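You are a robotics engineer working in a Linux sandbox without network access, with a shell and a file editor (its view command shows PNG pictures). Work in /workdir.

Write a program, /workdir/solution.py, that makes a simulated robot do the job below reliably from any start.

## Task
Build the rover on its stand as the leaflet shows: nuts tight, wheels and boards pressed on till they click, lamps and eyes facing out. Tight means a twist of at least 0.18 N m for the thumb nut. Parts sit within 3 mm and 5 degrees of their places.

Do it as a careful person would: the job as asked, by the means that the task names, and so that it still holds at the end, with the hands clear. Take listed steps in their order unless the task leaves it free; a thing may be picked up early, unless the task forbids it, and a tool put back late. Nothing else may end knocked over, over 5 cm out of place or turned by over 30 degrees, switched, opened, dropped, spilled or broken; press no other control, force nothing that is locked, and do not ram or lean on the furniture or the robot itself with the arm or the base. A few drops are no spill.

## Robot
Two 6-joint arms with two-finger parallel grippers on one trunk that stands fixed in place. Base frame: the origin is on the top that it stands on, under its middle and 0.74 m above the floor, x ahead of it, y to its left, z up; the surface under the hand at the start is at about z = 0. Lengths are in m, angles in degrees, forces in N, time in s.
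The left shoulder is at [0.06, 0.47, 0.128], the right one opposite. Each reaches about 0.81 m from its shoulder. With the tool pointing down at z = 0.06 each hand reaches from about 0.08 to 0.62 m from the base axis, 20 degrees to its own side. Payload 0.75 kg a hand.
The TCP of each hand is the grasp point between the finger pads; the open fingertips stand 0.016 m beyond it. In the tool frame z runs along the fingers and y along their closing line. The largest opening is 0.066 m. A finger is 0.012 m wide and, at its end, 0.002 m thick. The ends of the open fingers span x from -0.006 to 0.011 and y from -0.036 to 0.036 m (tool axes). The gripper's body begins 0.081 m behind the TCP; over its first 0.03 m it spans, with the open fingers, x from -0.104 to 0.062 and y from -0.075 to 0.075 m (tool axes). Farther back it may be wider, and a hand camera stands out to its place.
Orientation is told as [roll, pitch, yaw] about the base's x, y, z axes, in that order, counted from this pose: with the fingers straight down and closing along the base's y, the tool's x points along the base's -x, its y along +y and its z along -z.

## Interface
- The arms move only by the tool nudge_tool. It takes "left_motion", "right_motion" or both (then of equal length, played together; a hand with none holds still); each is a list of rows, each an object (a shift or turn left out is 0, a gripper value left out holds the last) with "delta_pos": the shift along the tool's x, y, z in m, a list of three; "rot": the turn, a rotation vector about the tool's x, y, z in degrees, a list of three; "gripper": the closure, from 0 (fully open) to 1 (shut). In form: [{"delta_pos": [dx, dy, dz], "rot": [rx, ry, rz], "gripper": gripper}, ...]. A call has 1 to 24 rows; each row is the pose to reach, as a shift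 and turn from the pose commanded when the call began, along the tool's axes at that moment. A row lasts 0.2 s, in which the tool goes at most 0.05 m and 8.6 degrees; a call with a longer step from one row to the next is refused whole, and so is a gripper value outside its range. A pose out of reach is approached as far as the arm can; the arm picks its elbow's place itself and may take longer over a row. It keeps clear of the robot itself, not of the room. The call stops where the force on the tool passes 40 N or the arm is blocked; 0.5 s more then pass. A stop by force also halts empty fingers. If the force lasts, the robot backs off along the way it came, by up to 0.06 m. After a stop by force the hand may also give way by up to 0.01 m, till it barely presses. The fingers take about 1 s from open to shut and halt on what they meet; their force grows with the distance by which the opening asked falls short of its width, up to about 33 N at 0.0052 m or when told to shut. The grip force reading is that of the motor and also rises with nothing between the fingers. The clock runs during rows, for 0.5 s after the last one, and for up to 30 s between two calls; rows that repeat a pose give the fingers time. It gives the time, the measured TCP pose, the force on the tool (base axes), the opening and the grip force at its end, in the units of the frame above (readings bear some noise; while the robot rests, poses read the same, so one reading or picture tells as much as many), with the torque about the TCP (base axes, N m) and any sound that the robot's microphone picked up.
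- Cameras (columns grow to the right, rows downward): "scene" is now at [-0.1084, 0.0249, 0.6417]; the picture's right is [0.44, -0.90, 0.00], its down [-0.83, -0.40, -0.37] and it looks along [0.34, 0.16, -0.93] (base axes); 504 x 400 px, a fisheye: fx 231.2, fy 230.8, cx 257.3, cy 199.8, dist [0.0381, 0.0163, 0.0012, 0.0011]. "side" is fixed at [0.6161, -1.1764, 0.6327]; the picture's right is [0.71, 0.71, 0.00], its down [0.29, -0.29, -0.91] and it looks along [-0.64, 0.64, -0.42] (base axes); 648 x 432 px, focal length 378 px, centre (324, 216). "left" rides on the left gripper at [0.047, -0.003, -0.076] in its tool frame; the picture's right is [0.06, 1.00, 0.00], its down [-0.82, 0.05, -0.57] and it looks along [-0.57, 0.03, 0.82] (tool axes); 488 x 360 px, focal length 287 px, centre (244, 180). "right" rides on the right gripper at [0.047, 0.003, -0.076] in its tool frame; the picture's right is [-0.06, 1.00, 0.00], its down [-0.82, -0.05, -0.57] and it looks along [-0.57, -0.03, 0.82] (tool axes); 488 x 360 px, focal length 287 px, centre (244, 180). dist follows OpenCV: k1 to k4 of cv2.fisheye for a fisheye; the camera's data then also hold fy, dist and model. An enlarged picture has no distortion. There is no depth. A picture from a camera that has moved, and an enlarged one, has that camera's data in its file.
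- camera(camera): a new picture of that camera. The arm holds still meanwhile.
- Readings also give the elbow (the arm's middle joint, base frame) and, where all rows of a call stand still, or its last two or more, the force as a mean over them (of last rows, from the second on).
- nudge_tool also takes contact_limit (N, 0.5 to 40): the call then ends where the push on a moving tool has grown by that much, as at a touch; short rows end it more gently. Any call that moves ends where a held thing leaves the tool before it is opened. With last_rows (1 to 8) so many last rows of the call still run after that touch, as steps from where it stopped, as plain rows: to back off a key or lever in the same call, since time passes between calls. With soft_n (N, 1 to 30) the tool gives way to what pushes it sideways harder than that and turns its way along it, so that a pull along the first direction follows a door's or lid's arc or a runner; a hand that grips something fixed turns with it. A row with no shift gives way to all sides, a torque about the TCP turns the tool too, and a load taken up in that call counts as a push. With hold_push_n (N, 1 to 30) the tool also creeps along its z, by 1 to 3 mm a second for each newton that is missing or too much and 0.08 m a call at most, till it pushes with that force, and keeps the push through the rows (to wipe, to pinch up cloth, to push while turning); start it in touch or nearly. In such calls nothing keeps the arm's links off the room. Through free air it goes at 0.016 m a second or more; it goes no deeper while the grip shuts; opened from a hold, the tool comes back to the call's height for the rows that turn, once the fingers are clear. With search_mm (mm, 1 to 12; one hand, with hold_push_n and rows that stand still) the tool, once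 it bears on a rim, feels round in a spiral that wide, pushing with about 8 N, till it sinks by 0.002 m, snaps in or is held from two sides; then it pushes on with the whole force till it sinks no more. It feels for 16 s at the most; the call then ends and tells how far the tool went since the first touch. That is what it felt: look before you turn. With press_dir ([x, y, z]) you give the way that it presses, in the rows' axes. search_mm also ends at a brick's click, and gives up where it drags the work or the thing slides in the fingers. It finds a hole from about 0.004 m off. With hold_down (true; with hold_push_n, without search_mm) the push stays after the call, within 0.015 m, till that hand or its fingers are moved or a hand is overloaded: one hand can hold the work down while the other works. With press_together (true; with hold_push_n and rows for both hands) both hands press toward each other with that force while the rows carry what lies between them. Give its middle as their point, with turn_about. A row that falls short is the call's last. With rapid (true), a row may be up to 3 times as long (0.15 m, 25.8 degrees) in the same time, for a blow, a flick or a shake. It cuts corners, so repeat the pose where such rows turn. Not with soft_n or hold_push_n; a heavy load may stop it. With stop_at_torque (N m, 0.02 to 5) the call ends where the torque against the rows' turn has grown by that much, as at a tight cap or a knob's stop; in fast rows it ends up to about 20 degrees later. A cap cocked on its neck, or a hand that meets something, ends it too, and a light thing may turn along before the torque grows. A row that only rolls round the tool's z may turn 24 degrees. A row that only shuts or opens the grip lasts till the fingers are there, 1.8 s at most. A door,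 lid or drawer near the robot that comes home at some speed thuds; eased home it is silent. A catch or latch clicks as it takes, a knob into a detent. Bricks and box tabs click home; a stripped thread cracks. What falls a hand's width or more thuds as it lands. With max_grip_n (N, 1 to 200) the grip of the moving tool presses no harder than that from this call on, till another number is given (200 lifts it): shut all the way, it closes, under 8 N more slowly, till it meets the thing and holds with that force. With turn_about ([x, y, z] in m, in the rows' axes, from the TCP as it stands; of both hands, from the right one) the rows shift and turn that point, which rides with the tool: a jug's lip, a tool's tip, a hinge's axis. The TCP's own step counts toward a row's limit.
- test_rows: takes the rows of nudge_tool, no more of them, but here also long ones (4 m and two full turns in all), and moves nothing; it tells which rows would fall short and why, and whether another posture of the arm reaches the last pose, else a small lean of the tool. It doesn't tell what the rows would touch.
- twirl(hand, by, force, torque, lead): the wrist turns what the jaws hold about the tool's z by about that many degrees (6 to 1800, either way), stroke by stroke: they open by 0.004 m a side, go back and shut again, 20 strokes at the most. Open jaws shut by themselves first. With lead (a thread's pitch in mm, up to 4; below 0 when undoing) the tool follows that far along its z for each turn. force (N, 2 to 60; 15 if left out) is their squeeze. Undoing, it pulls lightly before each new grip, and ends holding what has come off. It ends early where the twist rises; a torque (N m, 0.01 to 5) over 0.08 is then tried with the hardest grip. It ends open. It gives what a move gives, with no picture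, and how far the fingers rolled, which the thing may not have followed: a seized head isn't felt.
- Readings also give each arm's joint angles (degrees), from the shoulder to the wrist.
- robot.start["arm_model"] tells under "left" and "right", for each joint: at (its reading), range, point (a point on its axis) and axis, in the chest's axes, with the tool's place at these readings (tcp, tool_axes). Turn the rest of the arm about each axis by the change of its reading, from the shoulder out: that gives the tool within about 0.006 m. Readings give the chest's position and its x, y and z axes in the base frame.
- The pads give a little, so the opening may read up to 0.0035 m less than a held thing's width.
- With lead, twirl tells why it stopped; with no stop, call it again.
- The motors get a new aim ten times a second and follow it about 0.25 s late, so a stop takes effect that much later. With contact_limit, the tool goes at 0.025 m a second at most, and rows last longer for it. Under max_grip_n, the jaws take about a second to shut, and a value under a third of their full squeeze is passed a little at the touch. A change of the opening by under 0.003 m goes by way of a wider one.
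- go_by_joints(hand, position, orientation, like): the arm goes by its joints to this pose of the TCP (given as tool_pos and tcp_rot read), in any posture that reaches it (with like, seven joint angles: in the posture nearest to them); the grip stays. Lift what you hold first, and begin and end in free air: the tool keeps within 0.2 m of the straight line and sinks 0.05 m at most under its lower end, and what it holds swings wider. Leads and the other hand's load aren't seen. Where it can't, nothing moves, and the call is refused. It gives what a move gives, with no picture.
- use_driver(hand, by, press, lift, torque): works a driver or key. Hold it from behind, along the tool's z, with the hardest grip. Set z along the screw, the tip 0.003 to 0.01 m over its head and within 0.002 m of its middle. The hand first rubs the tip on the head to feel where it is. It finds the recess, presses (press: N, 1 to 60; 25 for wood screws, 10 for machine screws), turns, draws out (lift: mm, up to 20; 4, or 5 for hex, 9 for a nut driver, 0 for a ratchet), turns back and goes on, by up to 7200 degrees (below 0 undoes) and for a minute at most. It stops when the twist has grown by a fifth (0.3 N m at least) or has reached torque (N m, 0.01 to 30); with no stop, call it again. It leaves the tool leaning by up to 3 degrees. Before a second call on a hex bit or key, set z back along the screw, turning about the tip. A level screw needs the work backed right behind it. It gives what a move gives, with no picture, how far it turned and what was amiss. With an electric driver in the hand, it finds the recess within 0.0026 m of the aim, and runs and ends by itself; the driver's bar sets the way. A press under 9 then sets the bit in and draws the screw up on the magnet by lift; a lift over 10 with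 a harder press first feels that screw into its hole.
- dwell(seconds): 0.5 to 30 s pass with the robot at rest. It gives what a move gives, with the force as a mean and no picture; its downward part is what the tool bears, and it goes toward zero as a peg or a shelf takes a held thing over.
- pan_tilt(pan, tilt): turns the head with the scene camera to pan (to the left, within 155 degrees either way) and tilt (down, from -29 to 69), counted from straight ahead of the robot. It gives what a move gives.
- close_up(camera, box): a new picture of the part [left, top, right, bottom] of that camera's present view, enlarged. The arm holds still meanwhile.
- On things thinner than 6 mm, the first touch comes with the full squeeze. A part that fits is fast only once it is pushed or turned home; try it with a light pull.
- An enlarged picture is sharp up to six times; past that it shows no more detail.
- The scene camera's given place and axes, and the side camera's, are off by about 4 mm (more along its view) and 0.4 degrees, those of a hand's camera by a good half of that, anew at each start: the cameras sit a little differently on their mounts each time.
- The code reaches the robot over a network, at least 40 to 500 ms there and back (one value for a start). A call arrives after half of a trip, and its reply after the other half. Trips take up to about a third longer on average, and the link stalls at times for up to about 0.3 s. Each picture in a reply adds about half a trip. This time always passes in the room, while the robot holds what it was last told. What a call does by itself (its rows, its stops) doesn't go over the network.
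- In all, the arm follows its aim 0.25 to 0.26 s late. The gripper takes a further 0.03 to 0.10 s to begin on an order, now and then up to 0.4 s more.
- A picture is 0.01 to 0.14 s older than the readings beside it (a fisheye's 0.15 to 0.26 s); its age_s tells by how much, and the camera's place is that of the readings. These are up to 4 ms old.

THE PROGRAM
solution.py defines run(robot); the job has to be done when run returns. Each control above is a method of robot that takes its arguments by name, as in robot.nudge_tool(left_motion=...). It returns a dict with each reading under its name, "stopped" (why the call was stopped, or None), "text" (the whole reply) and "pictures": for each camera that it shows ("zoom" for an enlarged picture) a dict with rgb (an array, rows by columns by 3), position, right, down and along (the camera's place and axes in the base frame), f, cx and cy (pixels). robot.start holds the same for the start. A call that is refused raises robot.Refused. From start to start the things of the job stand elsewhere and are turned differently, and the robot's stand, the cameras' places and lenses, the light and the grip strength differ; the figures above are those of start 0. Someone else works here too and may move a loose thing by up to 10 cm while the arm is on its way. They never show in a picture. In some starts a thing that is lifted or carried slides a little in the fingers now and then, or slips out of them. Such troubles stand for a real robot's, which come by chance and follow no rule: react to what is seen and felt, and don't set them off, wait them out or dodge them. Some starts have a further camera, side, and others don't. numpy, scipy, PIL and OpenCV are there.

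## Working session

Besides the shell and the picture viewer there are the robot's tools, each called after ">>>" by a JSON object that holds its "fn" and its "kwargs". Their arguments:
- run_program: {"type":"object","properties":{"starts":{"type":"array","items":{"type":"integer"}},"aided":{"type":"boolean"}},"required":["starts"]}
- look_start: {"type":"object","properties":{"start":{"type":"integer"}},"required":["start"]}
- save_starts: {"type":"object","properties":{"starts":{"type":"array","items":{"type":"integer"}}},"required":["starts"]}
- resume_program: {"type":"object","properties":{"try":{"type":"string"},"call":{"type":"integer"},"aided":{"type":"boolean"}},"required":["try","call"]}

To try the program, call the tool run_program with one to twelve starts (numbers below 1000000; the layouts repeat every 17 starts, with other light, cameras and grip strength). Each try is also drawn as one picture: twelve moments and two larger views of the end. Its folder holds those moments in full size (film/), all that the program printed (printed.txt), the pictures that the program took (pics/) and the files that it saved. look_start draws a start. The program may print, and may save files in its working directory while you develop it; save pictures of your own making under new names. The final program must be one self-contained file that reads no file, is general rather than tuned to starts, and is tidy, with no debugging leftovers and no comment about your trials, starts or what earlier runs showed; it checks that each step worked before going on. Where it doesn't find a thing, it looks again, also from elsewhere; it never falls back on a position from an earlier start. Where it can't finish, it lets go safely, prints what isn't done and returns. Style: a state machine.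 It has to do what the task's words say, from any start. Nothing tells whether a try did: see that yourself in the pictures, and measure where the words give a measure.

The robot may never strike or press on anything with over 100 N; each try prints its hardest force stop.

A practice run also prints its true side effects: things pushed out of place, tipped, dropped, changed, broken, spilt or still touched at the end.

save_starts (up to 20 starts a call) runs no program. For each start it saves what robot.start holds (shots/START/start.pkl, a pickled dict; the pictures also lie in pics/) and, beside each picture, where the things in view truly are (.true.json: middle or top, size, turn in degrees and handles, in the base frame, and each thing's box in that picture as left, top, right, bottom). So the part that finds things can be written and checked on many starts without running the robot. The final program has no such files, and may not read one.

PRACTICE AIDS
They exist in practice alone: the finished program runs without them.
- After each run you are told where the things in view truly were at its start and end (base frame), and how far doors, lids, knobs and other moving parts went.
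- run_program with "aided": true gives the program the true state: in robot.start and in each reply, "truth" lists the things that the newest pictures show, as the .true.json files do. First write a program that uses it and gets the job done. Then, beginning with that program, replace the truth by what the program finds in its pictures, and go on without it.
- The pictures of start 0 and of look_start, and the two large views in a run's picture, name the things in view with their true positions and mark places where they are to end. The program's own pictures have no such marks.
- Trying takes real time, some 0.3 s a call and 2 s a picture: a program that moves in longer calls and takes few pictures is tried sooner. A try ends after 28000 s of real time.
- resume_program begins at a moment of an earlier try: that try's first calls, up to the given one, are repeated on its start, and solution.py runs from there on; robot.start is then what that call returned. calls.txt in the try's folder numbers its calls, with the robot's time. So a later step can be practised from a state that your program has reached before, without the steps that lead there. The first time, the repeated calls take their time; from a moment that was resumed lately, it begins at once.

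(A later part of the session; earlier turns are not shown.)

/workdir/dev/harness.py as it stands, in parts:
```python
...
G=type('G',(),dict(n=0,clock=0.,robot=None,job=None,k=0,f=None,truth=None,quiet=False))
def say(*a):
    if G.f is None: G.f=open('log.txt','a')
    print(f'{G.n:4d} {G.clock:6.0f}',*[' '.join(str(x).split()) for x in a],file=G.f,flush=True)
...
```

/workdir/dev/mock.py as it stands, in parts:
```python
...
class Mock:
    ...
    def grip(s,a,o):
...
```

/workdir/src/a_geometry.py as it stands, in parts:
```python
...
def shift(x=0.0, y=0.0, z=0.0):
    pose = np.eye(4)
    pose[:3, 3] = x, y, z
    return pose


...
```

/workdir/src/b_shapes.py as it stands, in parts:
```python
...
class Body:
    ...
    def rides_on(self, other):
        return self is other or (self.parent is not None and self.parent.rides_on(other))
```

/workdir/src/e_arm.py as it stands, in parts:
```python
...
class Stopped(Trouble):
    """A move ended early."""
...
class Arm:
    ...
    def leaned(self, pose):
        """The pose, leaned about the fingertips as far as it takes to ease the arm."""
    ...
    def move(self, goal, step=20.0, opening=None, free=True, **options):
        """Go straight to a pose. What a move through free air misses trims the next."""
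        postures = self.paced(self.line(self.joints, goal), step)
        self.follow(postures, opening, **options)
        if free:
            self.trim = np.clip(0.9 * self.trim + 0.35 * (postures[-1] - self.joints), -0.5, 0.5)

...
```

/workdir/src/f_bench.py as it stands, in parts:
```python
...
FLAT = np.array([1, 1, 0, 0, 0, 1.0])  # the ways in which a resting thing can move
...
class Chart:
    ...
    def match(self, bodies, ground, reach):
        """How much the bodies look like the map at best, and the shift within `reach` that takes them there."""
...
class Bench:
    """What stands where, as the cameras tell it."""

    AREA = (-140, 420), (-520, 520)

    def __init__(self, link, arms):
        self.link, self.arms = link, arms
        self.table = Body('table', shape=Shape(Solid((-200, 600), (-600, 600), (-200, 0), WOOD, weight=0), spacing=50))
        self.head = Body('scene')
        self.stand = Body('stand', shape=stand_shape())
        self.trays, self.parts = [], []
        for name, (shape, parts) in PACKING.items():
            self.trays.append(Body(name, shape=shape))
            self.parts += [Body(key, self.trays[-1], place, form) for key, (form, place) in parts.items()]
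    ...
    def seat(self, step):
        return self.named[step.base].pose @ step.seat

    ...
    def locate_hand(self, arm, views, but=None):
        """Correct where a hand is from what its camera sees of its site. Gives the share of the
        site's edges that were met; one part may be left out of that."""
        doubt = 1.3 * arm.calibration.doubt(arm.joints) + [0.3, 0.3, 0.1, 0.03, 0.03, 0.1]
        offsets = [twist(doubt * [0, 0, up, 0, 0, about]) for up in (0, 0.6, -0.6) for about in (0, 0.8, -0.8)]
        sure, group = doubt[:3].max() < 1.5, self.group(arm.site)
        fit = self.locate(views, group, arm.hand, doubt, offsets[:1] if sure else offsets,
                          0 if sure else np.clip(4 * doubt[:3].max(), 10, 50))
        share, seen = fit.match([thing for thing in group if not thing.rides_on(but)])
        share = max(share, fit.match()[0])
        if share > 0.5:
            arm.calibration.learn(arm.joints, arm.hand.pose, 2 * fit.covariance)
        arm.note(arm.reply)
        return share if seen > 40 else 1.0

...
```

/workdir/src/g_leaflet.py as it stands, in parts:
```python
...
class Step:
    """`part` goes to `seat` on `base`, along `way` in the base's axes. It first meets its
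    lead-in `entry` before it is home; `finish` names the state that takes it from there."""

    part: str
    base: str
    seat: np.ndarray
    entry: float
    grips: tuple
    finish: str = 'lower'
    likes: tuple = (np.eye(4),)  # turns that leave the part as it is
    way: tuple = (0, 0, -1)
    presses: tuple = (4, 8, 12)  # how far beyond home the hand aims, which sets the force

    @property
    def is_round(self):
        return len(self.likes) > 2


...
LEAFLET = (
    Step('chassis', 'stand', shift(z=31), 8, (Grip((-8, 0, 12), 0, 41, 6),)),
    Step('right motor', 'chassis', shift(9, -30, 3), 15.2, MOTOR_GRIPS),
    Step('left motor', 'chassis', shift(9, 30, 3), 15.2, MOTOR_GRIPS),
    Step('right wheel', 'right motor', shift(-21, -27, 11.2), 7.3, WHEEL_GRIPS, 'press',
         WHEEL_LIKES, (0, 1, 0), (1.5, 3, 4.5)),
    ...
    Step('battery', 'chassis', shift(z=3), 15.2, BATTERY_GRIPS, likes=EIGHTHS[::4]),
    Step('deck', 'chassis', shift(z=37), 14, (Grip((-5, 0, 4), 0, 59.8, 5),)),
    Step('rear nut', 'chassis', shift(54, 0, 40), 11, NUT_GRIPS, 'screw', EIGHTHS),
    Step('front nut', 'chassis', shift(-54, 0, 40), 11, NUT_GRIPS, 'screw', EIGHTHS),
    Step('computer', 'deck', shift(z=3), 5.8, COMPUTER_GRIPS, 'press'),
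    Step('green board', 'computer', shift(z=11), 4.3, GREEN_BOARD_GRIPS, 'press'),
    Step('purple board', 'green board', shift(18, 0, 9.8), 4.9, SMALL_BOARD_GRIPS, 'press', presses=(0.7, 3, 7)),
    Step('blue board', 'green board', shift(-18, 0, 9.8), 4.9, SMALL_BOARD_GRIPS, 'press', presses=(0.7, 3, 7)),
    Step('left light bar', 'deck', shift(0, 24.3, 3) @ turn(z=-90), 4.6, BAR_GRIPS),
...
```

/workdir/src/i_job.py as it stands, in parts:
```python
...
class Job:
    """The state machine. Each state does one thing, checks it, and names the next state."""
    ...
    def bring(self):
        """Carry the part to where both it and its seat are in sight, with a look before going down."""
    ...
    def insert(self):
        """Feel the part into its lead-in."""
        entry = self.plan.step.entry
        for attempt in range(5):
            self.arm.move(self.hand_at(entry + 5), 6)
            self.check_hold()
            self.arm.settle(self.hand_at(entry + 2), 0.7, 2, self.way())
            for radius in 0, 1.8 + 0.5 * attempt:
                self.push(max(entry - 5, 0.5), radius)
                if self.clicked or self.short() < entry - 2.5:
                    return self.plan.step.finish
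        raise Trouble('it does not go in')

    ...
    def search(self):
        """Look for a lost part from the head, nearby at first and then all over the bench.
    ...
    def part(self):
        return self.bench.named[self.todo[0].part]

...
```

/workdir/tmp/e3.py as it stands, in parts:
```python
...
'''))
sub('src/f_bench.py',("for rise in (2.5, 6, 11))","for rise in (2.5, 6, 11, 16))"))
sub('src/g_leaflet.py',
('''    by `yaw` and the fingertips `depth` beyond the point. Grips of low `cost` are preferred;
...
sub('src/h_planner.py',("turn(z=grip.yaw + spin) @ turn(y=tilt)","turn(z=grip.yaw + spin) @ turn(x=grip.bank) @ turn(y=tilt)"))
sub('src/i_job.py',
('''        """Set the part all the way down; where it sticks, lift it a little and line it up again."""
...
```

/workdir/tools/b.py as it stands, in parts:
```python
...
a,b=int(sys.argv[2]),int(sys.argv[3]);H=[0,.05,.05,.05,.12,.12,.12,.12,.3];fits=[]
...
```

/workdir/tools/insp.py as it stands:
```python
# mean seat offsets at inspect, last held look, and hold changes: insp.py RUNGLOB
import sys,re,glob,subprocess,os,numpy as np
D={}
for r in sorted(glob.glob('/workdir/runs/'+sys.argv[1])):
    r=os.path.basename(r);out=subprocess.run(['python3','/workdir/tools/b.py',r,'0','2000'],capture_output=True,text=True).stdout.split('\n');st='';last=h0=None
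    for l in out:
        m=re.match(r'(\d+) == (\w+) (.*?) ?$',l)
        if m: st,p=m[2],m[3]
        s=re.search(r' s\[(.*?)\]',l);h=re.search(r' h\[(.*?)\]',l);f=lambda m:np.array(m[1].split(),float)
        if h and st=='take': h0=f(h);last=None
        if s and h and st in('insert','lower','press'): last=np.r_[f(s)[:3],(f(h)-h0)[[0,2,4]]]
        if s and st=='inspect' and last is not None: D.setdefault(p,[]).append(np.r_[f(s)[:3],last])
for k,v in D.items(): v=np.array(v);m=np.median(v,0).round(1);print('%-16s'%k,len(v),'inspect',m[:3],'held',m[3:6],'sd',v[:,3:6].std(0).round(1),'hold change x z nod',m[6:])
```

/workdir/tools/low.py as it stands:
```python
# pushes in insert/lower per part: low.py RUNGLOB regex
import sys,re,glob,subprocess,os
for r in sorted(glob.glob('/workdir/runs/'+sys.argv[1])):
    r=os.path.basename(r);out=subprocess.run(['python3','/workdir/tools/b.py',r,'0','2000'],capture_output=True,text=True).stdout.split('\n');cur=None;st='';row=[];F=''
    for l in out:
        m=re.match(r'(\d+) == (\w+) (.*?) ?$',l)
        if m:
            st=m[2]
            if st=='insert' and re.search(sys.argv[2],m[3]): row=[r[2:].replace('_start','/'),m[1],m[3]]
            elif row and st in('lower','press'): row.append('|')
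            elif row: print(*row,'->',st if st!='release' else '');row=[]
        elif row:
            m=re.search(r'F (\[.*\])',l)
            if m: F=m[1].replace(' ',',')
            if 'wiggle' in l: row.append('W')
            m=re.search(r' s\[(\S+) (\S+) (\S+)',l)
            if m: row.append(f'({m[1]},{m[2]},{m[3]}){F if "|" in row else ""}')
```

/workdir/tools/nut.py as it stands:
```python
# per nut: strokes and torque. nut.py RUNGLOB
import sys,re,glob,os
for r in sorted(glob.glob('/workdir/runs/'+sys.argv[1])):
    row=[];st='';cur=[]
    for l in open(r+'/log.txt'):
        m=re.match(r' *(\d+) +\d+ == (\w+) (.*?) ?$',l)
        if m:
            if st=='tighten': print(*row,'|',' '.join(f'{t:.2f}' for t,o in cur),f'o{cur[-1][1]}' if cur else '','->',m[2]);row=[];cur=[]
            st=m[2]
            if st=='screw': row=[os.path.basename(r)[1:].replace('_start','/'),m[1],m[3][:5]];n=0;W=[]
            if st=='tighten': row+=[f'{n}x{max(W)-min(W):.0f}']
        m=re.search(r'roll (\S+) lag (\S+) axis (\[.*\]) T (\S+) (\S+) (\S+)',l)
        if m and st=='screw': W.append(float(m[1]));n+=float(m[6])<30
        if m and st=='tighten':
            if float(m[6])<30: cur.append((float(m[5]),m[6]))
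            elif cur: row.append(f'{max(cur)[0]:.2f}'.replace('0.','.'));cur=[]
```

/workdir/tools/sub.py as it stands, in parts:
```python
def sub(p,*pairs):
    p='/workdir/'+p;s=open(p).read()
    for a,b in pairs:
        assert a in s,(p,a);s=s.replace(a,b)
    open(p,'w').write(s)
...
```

```bash
cd /workdir && cat > tmp/e5.py <<'EOF'
import sys; sys.path.insert(0,'/workdir/tools')
from sub import *
sub('src/g_leaflet.py',("shift(z=37), 14","shift(z=37.6), 13.5"),("shift(54, 0, 40)","shift(54, 0, 40.6)"),("shift(-54, 0, 40)","shift(-54, 0, 40.6)"),
("'deck', shift(z=3), 5.8","'deck', shift(z=3.4), 5.4"),("'computer', shift(z=11)","'computer', shift(-0.3, 0, 11)"),
("shift(18, 0, 9.8)","shift(18.3, 0, 9.8)"),("shift(-18, 0, 9.8)","shift(-17.7, 0, 9.8)"),
("(4, 8, 12)","(5, 9, 13)"),("(0.7, 3, 7)","(1.5, 4, 8)"))
sub('src/i_job.py',("max(entry - 5, 0.5)","max(entry - 5.5, -0.4)"))
sub('src/f_bench.py',("    AREA = (-140, 420), (-520, 520)\n","    AREA = (-140, 420), (-520, 520)\n    LOOSE = 'chassis', 'left motor', 'right motor', 'deck'  # they carry other parts, and have play in their seats\n"),
('''        share, seen = fit.match([thing for thing in group if not thing.rides_on(but)])
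''','''        if arm.site is self.stand and fit.match()[0] > 0.4:
            play = {part: FLAT * 0.25 for part in group if part.name in self.LOOSE and part is not but}
            fit = Fit(views, group, self.scene, {arm.hand: doubt, **play}, (5, 3))
        share, seen = fit.match([thing for thing in group if not thing.rides_on(but)])
'''),("2 * fit.covariance)","2 * fit.covariance[:6, :6])"))
EOF
python3 tmp/e5.py; cat > dev/droptest.py <<'EOF'
# drops every part once just after it is lifted; nuts are only set on. A part that isn't recovered is skipped.
import harness
from lib import *
def go(robot,which='.',most=5200):
    rng=np.random.default_rng();dropped=set();bring=Job.bring
    for s in LEAFLET:
        if s.finish=='screw': s.seat[2,3]+=6.2;s.entry=5;s.finish='lower'
    def b(J):
        if J.part.name not in dropped and re.search(which,J.part.name):
            dropped.add(J.part.name);a=J.arm;a.move(a.leaned(shift(z=rng.uniform(15,55))@a.hand.pose))
            up=a.leaned(shift(*rng.normal(0,8,2),45)@a.hand.pose)
            a.grip(min(66,a.opening+7));a.move(up);a.grip(0);raise Stopped('test drop')
        return bring(J)
    Job.bring=b
    def stop(J):
        if J.state=='choose' and J.setbacks>5 and J.todo:
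            harness.say('!! trouble SKIPPED',J.part.name);name=J.part.name;J.setbacks,J.failed,J.lost,J.searches=0,[],False,0
            gone={name}
            for s in LEAFLET:
                if s.base in gone or ('spacer' in name and s.part=='deck'): gone.add(s.part)
            J.todo=[s for s in J.todo if s.part not in gone];J.reviewed=True
        return harness.G.clock>most
    harness.go(robot,stop=stop)
EOF
cat > solution.py <<'EOF'
import sys
sys.path.insert(0,'/workdir/dev')
import droptest
def run(robot): droptest.go(robot,most=4500)
EOF
timeout 300 python3 dev/mock.py 3 '' | tail -2; python3 tools/tb.py mock_start3
```

```text
The rover is built.
real 167 left 0
mock_start3 580 {'computer': 2}
   799 [insert green board] heard: snap, pop
```

```bash
cd /workdir && cat solution.py && ls && wc -l src/* && cat tools/build.sh
```

```text
import sys
sys.path.insert(0,'/workdir/dev')
import droptest
def run(robot): droptest.go(robot,most=4500)
dev
log.txt
old
pics
runs
shots
solution.py
src
start0
tmp
tools
    83 src/a_geometry.py
   182 src/b_shapes.py
   151 src/c_kit.py
   205 src/d_vision.py
   401 src/e_arm.py
   348 src/f_bench.py
    75 src/g_leaflet.py
   112 src/h_planner.py
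   520 src/i_job.py
  2077 total
# concatenates src/*.py into the self-contained solution.py
cat /workdir/src/*.py > /workdir/solution.py && python3 -c "import ast;ast.parse(open('/workdir/solution.py').read())" && wc -l /workdir/solution.py
```

```bash
cd /workdir && cat src/i_job.py
```

```text
# ---------------------------------------------------------------- the job

class SiteLost(Trouble):
    """The hand's camera does not show the tray or the stand where it was."""


class PartLost(Trouble):
    """The part is not where it was."""


class Job:
    """The state machine. Each state does one thing, checks it, and names the next state."""

    MOST_SETBACKS = 9  # for one step
    NUT_OPENING = 34.0
    NUT_RISE = 6.2  # how high a nut rests on the start of its thread, whose pitch is 1 mm
    NUT_TORQUE = 0.29  # N m

    def __init__(self, robot):
        self.link = Link(robot)
        self.arms = [Arm(self.link, 'left'), Arm(self.link, 'right')]
        self.bench = Bench(self.link, self.arms)
        self.todo, self.reviewed = list(LEAFLET), False
        self.arm, self.plan, self.origin, self.held = self.arms[1], None, None, None
        self.trouble, self.setbacks, self.failed = None, 0, []
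        self.lost, self.searches = False, 0
        self.clicked, self.went_home, self.open_latches, self.turned = False, False, 0, 0.0
        self.state = 'survey'

    def run(self):
        while self.state:
            try:
                self.state = getattr(self, self.state)()
            except Trouble as trouble:
                self.trouble, self.setbacks = trouble, self.setbacks + 1
                self.lost = self.lost or isinstance(trouble, PartLost)
                if self.setbacks > self.MOST_SETBACKS + 6:
                    self.state = 'report'
                elif self.state != 'survey':
                    self.state = 'retreat'

    # States: finding the way

    def survey(self):
        """Clear the head's view, and find the trays and the stand."""
        self.link.call('pan_tilt', pan=(0, 15, -15)[self.setbacks % 3], tilt=68)
        for arm in self.arms:
            arm.reset_aim()
            arm.travel(shift(x=-15 * (self.setbacks % 3)) @ arm.home, 150, Arm.OPEN)
            if not self.bench.locate_camera(arm):
                raise Trouble('the fingers are not seen')
        if not self.bench.survey():
            raise Trouble('the kit is not found')
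        self.setbacks = 0
        return 'choose'

    def choose(self):
        """Pick the arm and the grip for the next part."""
        self.plan = None
        if self.setbacks > self.MOST_SETBACKS or (self.reviewed and not self.todo):
            return 'finish'
        if not self.todo:
            return 'review'
        if self.lost:
            return 'search'
        bench, step, plan = self.bench, self.todo[0], None
        if self.arm is self.nearest_arm():
            plan = Planner(bench, step, [self.arm], self.failed).direct()
        if not plan:
            self.park()
            plan = Planner(bench, step, self.arms, self.failed).plan()
        if not plan:
            self.failed = []
            raise PartLost('no grip reaches it')
        self.arm = plan.arm
        if self.unknown_sites():
            return 'acquaint'
        self.plan, self.part.local = plan, self.part.local @ plan.like
        return 'approach'

    def acquaint(self):
        """Let an arm learn where its hand truly is over a tray or the stand."""
        arm, site = self.arm, self.unknown_sites()[0]
        arm.work_at(site)
        if site is self.bench.stand:
            self.go(site.pose @ shift(-25, 0, max(125, self.bench.top(site) + 50)))
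            self.look()
            self.go(site.pose @ shift(-25, 0, self.bench.top(site) + 20))
        else:
            self.go(shift(150, np.sign(site.pose[1, 3]) * 235, 140))
        self.look()
        arm.known.add(site)
        return 'choose'

    # States: moving a part

    def approach(self):
        """Bring the open hand over the part, and see that it is there."""
        part = self.part
        self.arm.work_at(self.bench.site_of(part))
        self.go(part.pose @ self.plan.hold @ shift(z=42), Arm.OPEN)
        if self.bench.locate_part(self.look(part), part, UNMOVED if self.is_engaged() else RESTING) < 0.4:
            raise PartLost('it is not where it was')
        return 'take'

    def take(self):
        """Close the fingers on the part, see how it sits in them, and lift it."""
        arm, part, plan = self.arm, self.part, self.plan
        rise = shift(z=min(carry(inv(plan.hold), part.shape.box())[:, 2].max(), 20) + 5)
        arm.move(part.pose @ plan.hold @ rise, opening=self.widest_opening())
        self.bench.locate_part(self.look(), part, UNMOVED)
        goal = part.pose @ plan.hold
        arm.settle(goal @ rise, 1.2, 4)
        arm.move(goal, 4)
        arm.settle(goal, 1.2, 1.0)
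        arm.grip(0, max_grip_n=200)
        if not self.grips():
            raise PartLost(f'the fingers closed to {arm.opening:.1f} mm')
        self.origin, engaged = part.pose, self.is_engaged()
        views = self.look(part)
        slip = untwist(inv(arm.hand.pose) @ part.pose @ plan.hold)
        part.pose = arm.hand.pose @ twist(slip * [1, 0, 1, 0, 1, 0]) @ inv(plan.hold)
        arm.pads.local = shift(z=3)
        part.attach(arm.pads)
        self.bench.locate_part(views, part, GRIPPED)
        self.held = arm.pads.local
        if engaged:
            return plan.step.finish
        self.turned = 0.0
        arm.move(shift(z=16) @ arm.hand.pose, 3)
        return 'bring'

    def bring(self):
        """Carry the part to where both it and its seat are in sight, with a look before going down."""
        self.arm.work_at(self.bench.site_of(self.base))
        aside = shift(-25, 30) if self.part.shape.size > LARGE else shift()
        goal = shift(z=30 if self.is_sideways() else 18) @ self.hand_at(self.plan.step.entry + 5) @ aside
        above = self.bench.top(self.arm.site) + self.bench.hang(self.arm, goal) - goal[2, 3]
        if above > 0:
            self.go(shift(z=above + 10) @ goal)
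            self.look()
        self.go(goal)
        self.check_hold()
        return 'insert'

    def insert(self):
        """Feel the part into its lead-in."""
        entry = self.plan.step.entry
        for attempt in range(5):
            self.arm.move(self.hand_at(entry + 5), 6)
            self.check_hold()
            self.arm.settle(self.hand_at(entry + 2), 0.7, 2, self.way())
            for radius in 0, 1.8 + 0.5 * attempt:
                self.push(max(entry - 5.5, -0.4), radius)
                if self.clicked or self.short() < entry - 2.5:
                    return self.plan.step.finish
        raise Trouble('it does not go in')

    def lower(self):
        """Set the part all the way down, bit by bit; where it sticks, lift it a little and line it up again."""
        for radius in 0, 0.8, 1.5:
            if self.short() < 1.2:
                break
            if radius:
                self.arm.settle(self.hand_at(min(self.short() + 3, self.plan.step.entry - 1.5)), 0.5, 1, self.way(), 3)
            for short in np.linspace(self.short(), -2, 2 + int(self.short() / 14))[1:]:
                self.push(short, radius)
                if self.short() > short + 5:
                    break
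        if self.short() > 12:
            raise Trouble('it sticks')
        return 'release'

    def press(self):
        """Press the part on, ever harder, till it clicks; with no click, try it with a light pull."""
        for beyond, radius in product(self.plan.step.presses, (0, 1.2)):
            if not self.clicked:
                self.push(-beyond, radius)
        if not self.clicked:
            self.push(5)
            if self.short() > 2.5 and 'pop' not in self.link.sounds:
                raise Trouble('it does not click')
            self.push(-1)
        return 'release'

    def squeeze(self):
        """Press a part again that may have popped off its latch."""
        for beyond, radius in (self.plan.step.presses[0], 0), (1.5 * self.plan.step.presses[0], 1.2):
            if 'snap' not in self.link.sounds:
                self.push(-beyond, radius)
        return 'release'

    def release(self):
        """Open the fingers and draw them clear."""
        rest = dot((self.seat() @ self.plan.hold - self.arm.hand.pose)[:3, 3], self.way())
        self.went_home = self.plan.step.finish != 'lower' or max(rest, self.short()) < 2
        self.let_go(self.plan.width + Planner.LEAVING_GAP)
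        self.back_off()
        return 'inspect'

    def inspect(self):
        """See that the part stayed in its place."""
        part, step = self.part, self.todo[0]
        part.pose = self.seat()
        views = self.study(self.seat() @ self.plan.hold @ shift(z=42))
        if self.bench.locate_part(views, part, SEATED if self.went_home else PERCHED) < 0.33:
            raise PartLost('it is not in its place')
        if not self.is_final():
            self.setbacks += 1
            return 'choose'
        if not self.bench.is_home(step):
            raise Trouble('it sits askew')
        if step.finish != 'lower':
            part.pose = self.seat()
        self.tick_off()
        return 'choose'

    # States: a nut

    def screw(self):
        """Run the nut most of the way down with wide, light strokes."""
        arm = self.arm
        if not self.turned:
            self.push(self.NUT_RISE - 3)
        self.let_go(self.NUT_OPENING)
        middle = float(np.clip(arm.wrist(arm.joints), -80, 80))
        self.straddle(middle, TCP_TO_HAND[0, 3], 10)
        first, last = arm.farthest_roll(90), arm.farthest_roll(-90)
        while self.turned + first - last < 360 * (self.NUT_RISE - 0.6):
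            arm.roll(first, self.NUT_OPENING)
            arm.roll(last, 0, max_grip_n=10)
            self.count_turn(first - last)
            if arm.twist() > 0.1:
                break
            self.straddle(middle, TCP_TO_HAND[0, 3], 10)
        return 'tighten'

    def tighten(self):
        """Turn the nut from flat to flat with a hard grip till the wrist feels enough torque."""
        arm = self.arm
        middle = float(np.clip(arm.wrist(arm.posture(self.seat() @ self.plan.hold)), -148, 148))
        for _ in range(20):
            self.straddle(middle, 0.8, 5.5)
            arm.roll(middle + 22.5, self.NUT_OPENING)
            arm.grip(0, max_grip_n=200)
            for wrist in middle + np.arange(17.5, -23, -5):
                arm.roll(wrist, 0)
                self.count_turn(5)
                if arm.twist() > self.NUT_TORQUE:
                    return 'release'
            arm.relax()
        raise PartLost('it does not get tight')

    # States: setbacks and the end

    def retreat(self):
        """Get clear after a trouble. If the site may have moved, look at it from the head."""
        arm, trouble = self.arm, self.trouble
        arm.reset_aim()
        if self.plan:
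            self.failed.append(self.plan)
        if self.is_carrying() and not self.grips():
            self.part.attach(self.bench.site_near(self.part.middle))
            self.part.pose = shift(z=TRAY_FLOOR - self.part.corners[:, 2].min()) @ self.part.pose
            self.lost = True
        elif self.is_carrying() and self.bench.is_entered(self.todo[0]):
            self.let_go(self.plan.width + Planner.LEAVING_GAP)
        if not self.is_carrying():
            self.plan = None
            arm.grip(min(Arm.OPEN, arm.opening + 6))
            self.back_off()
        elif norm((self.seat() - self.part.pose)[:3, 3]) < self.plan.step.entry + 2:
            arm.move(self.hand_at(self.plan.step.entry + 5), 3)
        if isinstance(trouble, (SiteLost, Stopped)) and arm.site:
            self.park()
            self.bench.refind(arm.site)
        if not self.is_carrying():
            return 'choose'
        self.lost = False
        if self.is_final() and (not isinstance(trouble, SiteLost) or self.setbacks > 2):
            self.plan = replace(self.plan, step=Planner(self.bench, self.todo[0]).setting_down(self.origin))
        return 'bring' if self.setbacks <= self.MOST_SETBACKS + 2 else 'finish'

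    def search(self):
        """Look for a lost part from the head, nearby at first and then all over the bench.
        A hand then looks at the likeliest places, and where the part was last."""
        bench, part, last = self.bench, self.part, self.part.pose
        self.park()
        self.searches += 1
        if self.searches % 2:
            centre, radius, views = np.r_[part.middle[:2], 10], 130, bench.overview([part.middle])[0]
        else:
            centre, radius, views = np.r_[160, 0, 10], 480, bench.overview()[0]
        places = [pose for _, pose in bench.candidates(part, views, centre, radius, 2, last)[:3]]
        tried = [(0.45, last)]
        try:
            for place in *places, last:
                if tried[-1][0] < 0.62:
                    tried.append((self.look_near(place, last), part.pose))
        finally:
            share, part.pose = max(tried, key=itemgetter(0))
            part.attach(bench.site_near(part.middle))
        if share <= 0.45:
            raise PartLost('it is not found')
        self.lost, self.searches = False, 0
        return 'choose'

    def review(self):
        """Look the deck over from two sides. A part that is not seen in its place is done again."""
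        bench = self.bench
        self.arm.work_at(bench.stand)
        self.reviewed = True
        fit = Fit(self.study(self.vantage(bench.named['green board'])), bench.parts, bench.scene, {bench.stand: FLAT * 0.1}, (4,))
        for step in LEAFLET:
            share, seen = fit.match([bench.named[step.part]])
            if bench.named[step.base].rides_on(bench.named['deck']) and seen > 40 and share < 0.25:
                self.todo.append(step)
        return 'choose'

    def finish(self):
        """Set down what the hand still holds, and park it."""
        if self.is_carrying():
            with suppress(Stopped):
                self.arm.move(shift(z=-self.part.corners[:, 2].min()) @ self.arm.hand.pose, 4, contact_limit=8)
            self.let_go(self.plan.width + Planner.LEAVING_GAP)
            self.back_off()
        self.park()
        return 'report'

    def report(self):
        if self.todo:
            print(f'Stopped at the {self.todo[0].part}: {self.trouble}.')
            print('Not done:', ', '.join(step.part for step in self.todo))
        else:
            print('The rover is built.')

    # What the states ask

    @property
    def part(self):
        return self.bench.named[self.todo[0].part]

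    @property
    def base(self):
        return self.bench.named[self.plan.step.base]

    def seat(self):
        return self.bench.seat(self.plan.step)

    def way(self):
        return self.bench.way(self.plan.step)

    def short(self):
        return self.bench.short(self.plan.step)

    def hand_at(self, short):
        """Where the hand is when the part in it is this far from home."""
        return shift(*-short * self.way()) @ self.seat() @ inv(self.part.pose) @ self.arm.hand.pose

    def is_final(self):
        return self.plan.step is self.todo[0]

    def is_engaged(self):
        """Whether the part is on its latch or thread, from which it must not be pulled."""
        return self.todo[0].finish != 'lower' and self.bench.is_entered(self.todo[0])

    def is_sideways(self):
        return self.way()[2] > -0.5

    def is_carrying(self):
        return bool(self.todo) and self.part.rides_on(self.arm.hand)

    def grips(self):
        """Whether the fingers stand as far apart as the part is wide, less what the pads give."""
        return abs(self.arm.opening + 1.2 - self.plan.width) < 3

    def unlatched(self):
        """How many latches are open, going by the clicks and pops."""
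        sounds = self.link.sounds
        return self.open_latches + (self.todo[0].finish == 'press') + sounds.count('pop') - sounds.count('snap')

    def nearest_arm(self):
        return min(self.arms, key=lambda arm: arm.distance(self.part.pose))

    def unknown_sites(self):
        return [site for site in (self.bench.site_of(self.part), self.bench.stand) if site not in self.arm.known]

    def widest_opening(self):
        """How far the fingers may open round the part."""
        hand = self.part.pose @ self.plan.hold
        openings = np.minimum(Arm.OPEN, self.plan.width + np.linspace(Planner.TAKING_GAP, Planner.LEAVING_GAP, 4))
        return next((opening for opening in openings if self.bench.room(self.arm, hand, opening, self.part) > 2), openings[-1])

    def vantage(self, part):
        """A pose from which the hand sees a part from above."""
        above = shift(*part.middle[:2], max(part.corners[:, 2].max() + 40, self.bench.top(self.arm.site) + 15))
        return self.first_free([above @ turn(z=angle) for angle in (0, 45, -45, 90, -90, 135, -135)], above)

    def first_free(self, poses, otherwise):
        """The first of the poses to which the open hand can go."""
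        arm = self.arm
        return next((pose for pose in map(arm.leaned, poses)
                     if arm.reaches(pose) and self.bench.room(arm, pose, Arm.OPEN) > 4 and arm.clears_body(pose)), otherwise)

    # What the states do

    def park(self):
        if not self.arm.is_parked():
            self.go(self.arm.home)
            self.arm.reset_aim()

    def go(self, goal, opening=None):
        arm = self.arm
        if norm((goal - arm.hand.pose)[:2, 3]) < 6 and norm(untwist(inv(goal) @ arm.hand.pose)[3:]) < 5:
            arm.move(arm.leaned(goal), opening=opening)
        else:
            arm.travel(goal, self.bench.travel_height(arm, goal), opening)

    def look(self, part=None, touching=False):
        """Take pictures from the hand, and correct from them where it is. While the hand is
        touching, the rover may rock, and a push from the side may slide the stand.
        After setbacks, a poor view has to do."""
        bench = self.bench
        views = bench.views(self.arm, part)
        if touching and (self.is_sideways() or self.plan.step.finish == 'screw'):
            bench.locate(views, bench.group(bench.stand), bench.stand, FLAT * 1.5, slide=10)
        if bench.locate_hand(self.arm, views, self.part if self.todo else None) < (0.25 if touching or self.setbacks > 1 else 0.5):
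            raise SiteLost('the hand does not see what it should')
        return views

    def study(self, pose):
        """Look from a pose and from beside it, which tells heights too."""
        raised = shift(z=max(0, self.bench.top(self.arm.site) + 10 - pose[2, 3])) @ pose
        beside = self.first_free([raised @ shift(y=y) for y in (45, -45)], shift(z=20) @ raised)
        views = []
        for place in pose, beside:
            self.go(place, Arm.OPEN)
            views += [view.fixed() for view in self.look(self.part if self.todo else None)]
        return views

    def look_near(self, place, last):
        """Look how the lost part, last seen at `last`, may lie near a place. Gives the share of its edges that are met."""
        bench, part = self.bench, self.part
        part.pose = place
        if self.arm is not self.nearest_arm():
            self.park()
            self.arm = self.nearest_arm()
        self.arm.work_at(bench.site_near(part.middle))
        part.attach(self.arm.site)
        views = self.study(self.vantage(part))
        part.pose = bench.candidates(part, views, part.middle, 25, part.shape.size / 50, last)[0][1]
        return bench.locate_part(views, part, UNMOVED)

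    def check_hold(self, touching=False):
        """Measure how the part sits in the fingers."""
        part, pads = self.part, self.arm.pads
        if not self.grips():
            raise PartLost('it has left the fingers')
        pads.local = self.held
        share = self.bench.locate_part(self.look(part, touching), part, CARRIED if self.is_final() else CARRIED[:1])
        if np.abs(untwist(inv(self.held) @ pads.local)).max() > 1.4:
            self.held = pads.local
        if share < 0.25 and self.is_final():
            raise Trouble('it is not seen in the fingers')

    def push(self, short, radius=0.0):
        """Aim the part this far short of home and see where it got to. With a radius, it first
        circles under a light load."""
        arm, heard = self.arm, len(self.link.sounds)
        if radius:
            arm.wiggle(self.hand_at(max(short, self.short() - 3)), self.way(), radius)
        arm.move(self.hand_at(short), np.clip(abs(self.short() - short) / 8, 1.5, 4), free=False)
        arm.relax()
        self.check_hold(touching=True)
        self.clicked = 'snap' in self.link.sounds[heard:] and self.short() < 3.5

    def let_go(self, opening):
        self.arm.relax()
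        self.part.attach(self.base)
        self.arm.grip(min(Arm.OPEN, opening))

    def back_off(self):
        self.arm.move(self.arm.leaned(self.arm.hand.pose @ shift(z=25)), 4)

    def straddle(self, wrist, ahead, height):
        """Set the open fingertips round the nut, at a height over the deck, its axis `ahead` of their middle."""
        arm = self.arm
        arm.roll(wrist, self.NUT_OPENING)
        self.look(touching=True)
        goal = shift(*self.seat()[:3, 3]) @ turn(z=heading(arm.hand.pose)) @ shift(-ahead, 0, height)
        if norm((goal - arm.hand.pose)[:3, 3]) > 1.2:
            arm.settle(goal, 0.8, 0.7, tries=8)
            arm.relax()

    def count_turn(self, angle):
        if not self.grips():
            raise PartLost('it is not on its post')
        self.turned += angle
        self.part.pose = self.seat() @ shift(z=max(0, self.NUT_RISE - self.turned / 360))

    def tick_off(self):
        """Close a step. While a latch has popped, the wheels or the boards are pressed again, up and down the stack."""
        sounds, unlatched, step = self.link.sounds, self.unlatched(), self.todo.pop(0)
        self.setbacks, self.failed = 0, []
        self.open_latches = max(0, unlatched) if 'pop' in sounds or step.finish == 'squeeze' else 0
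        sounds.clear()
        if not self.open_latches:
            self.todo = [other for other in self.todo if other.finish != 'squeeze']
        elif step.finish != 'squeeze':
            pressed = [other for other in LEAFLET if other.finish == 'press' and other not in self.todo]
            pressed = [other for other in pressed if other.way[2] == pressed[-1].way[2]]
            self.todo[:0] = [replace(other, finish='squeeze') for other in pressed + pressed[-2::-1]]
        elif not self.todo or self.todo[0].finish != 'squeeze':
            self.open_latches = 0


def run(robot):
    Job(robot).run()
```

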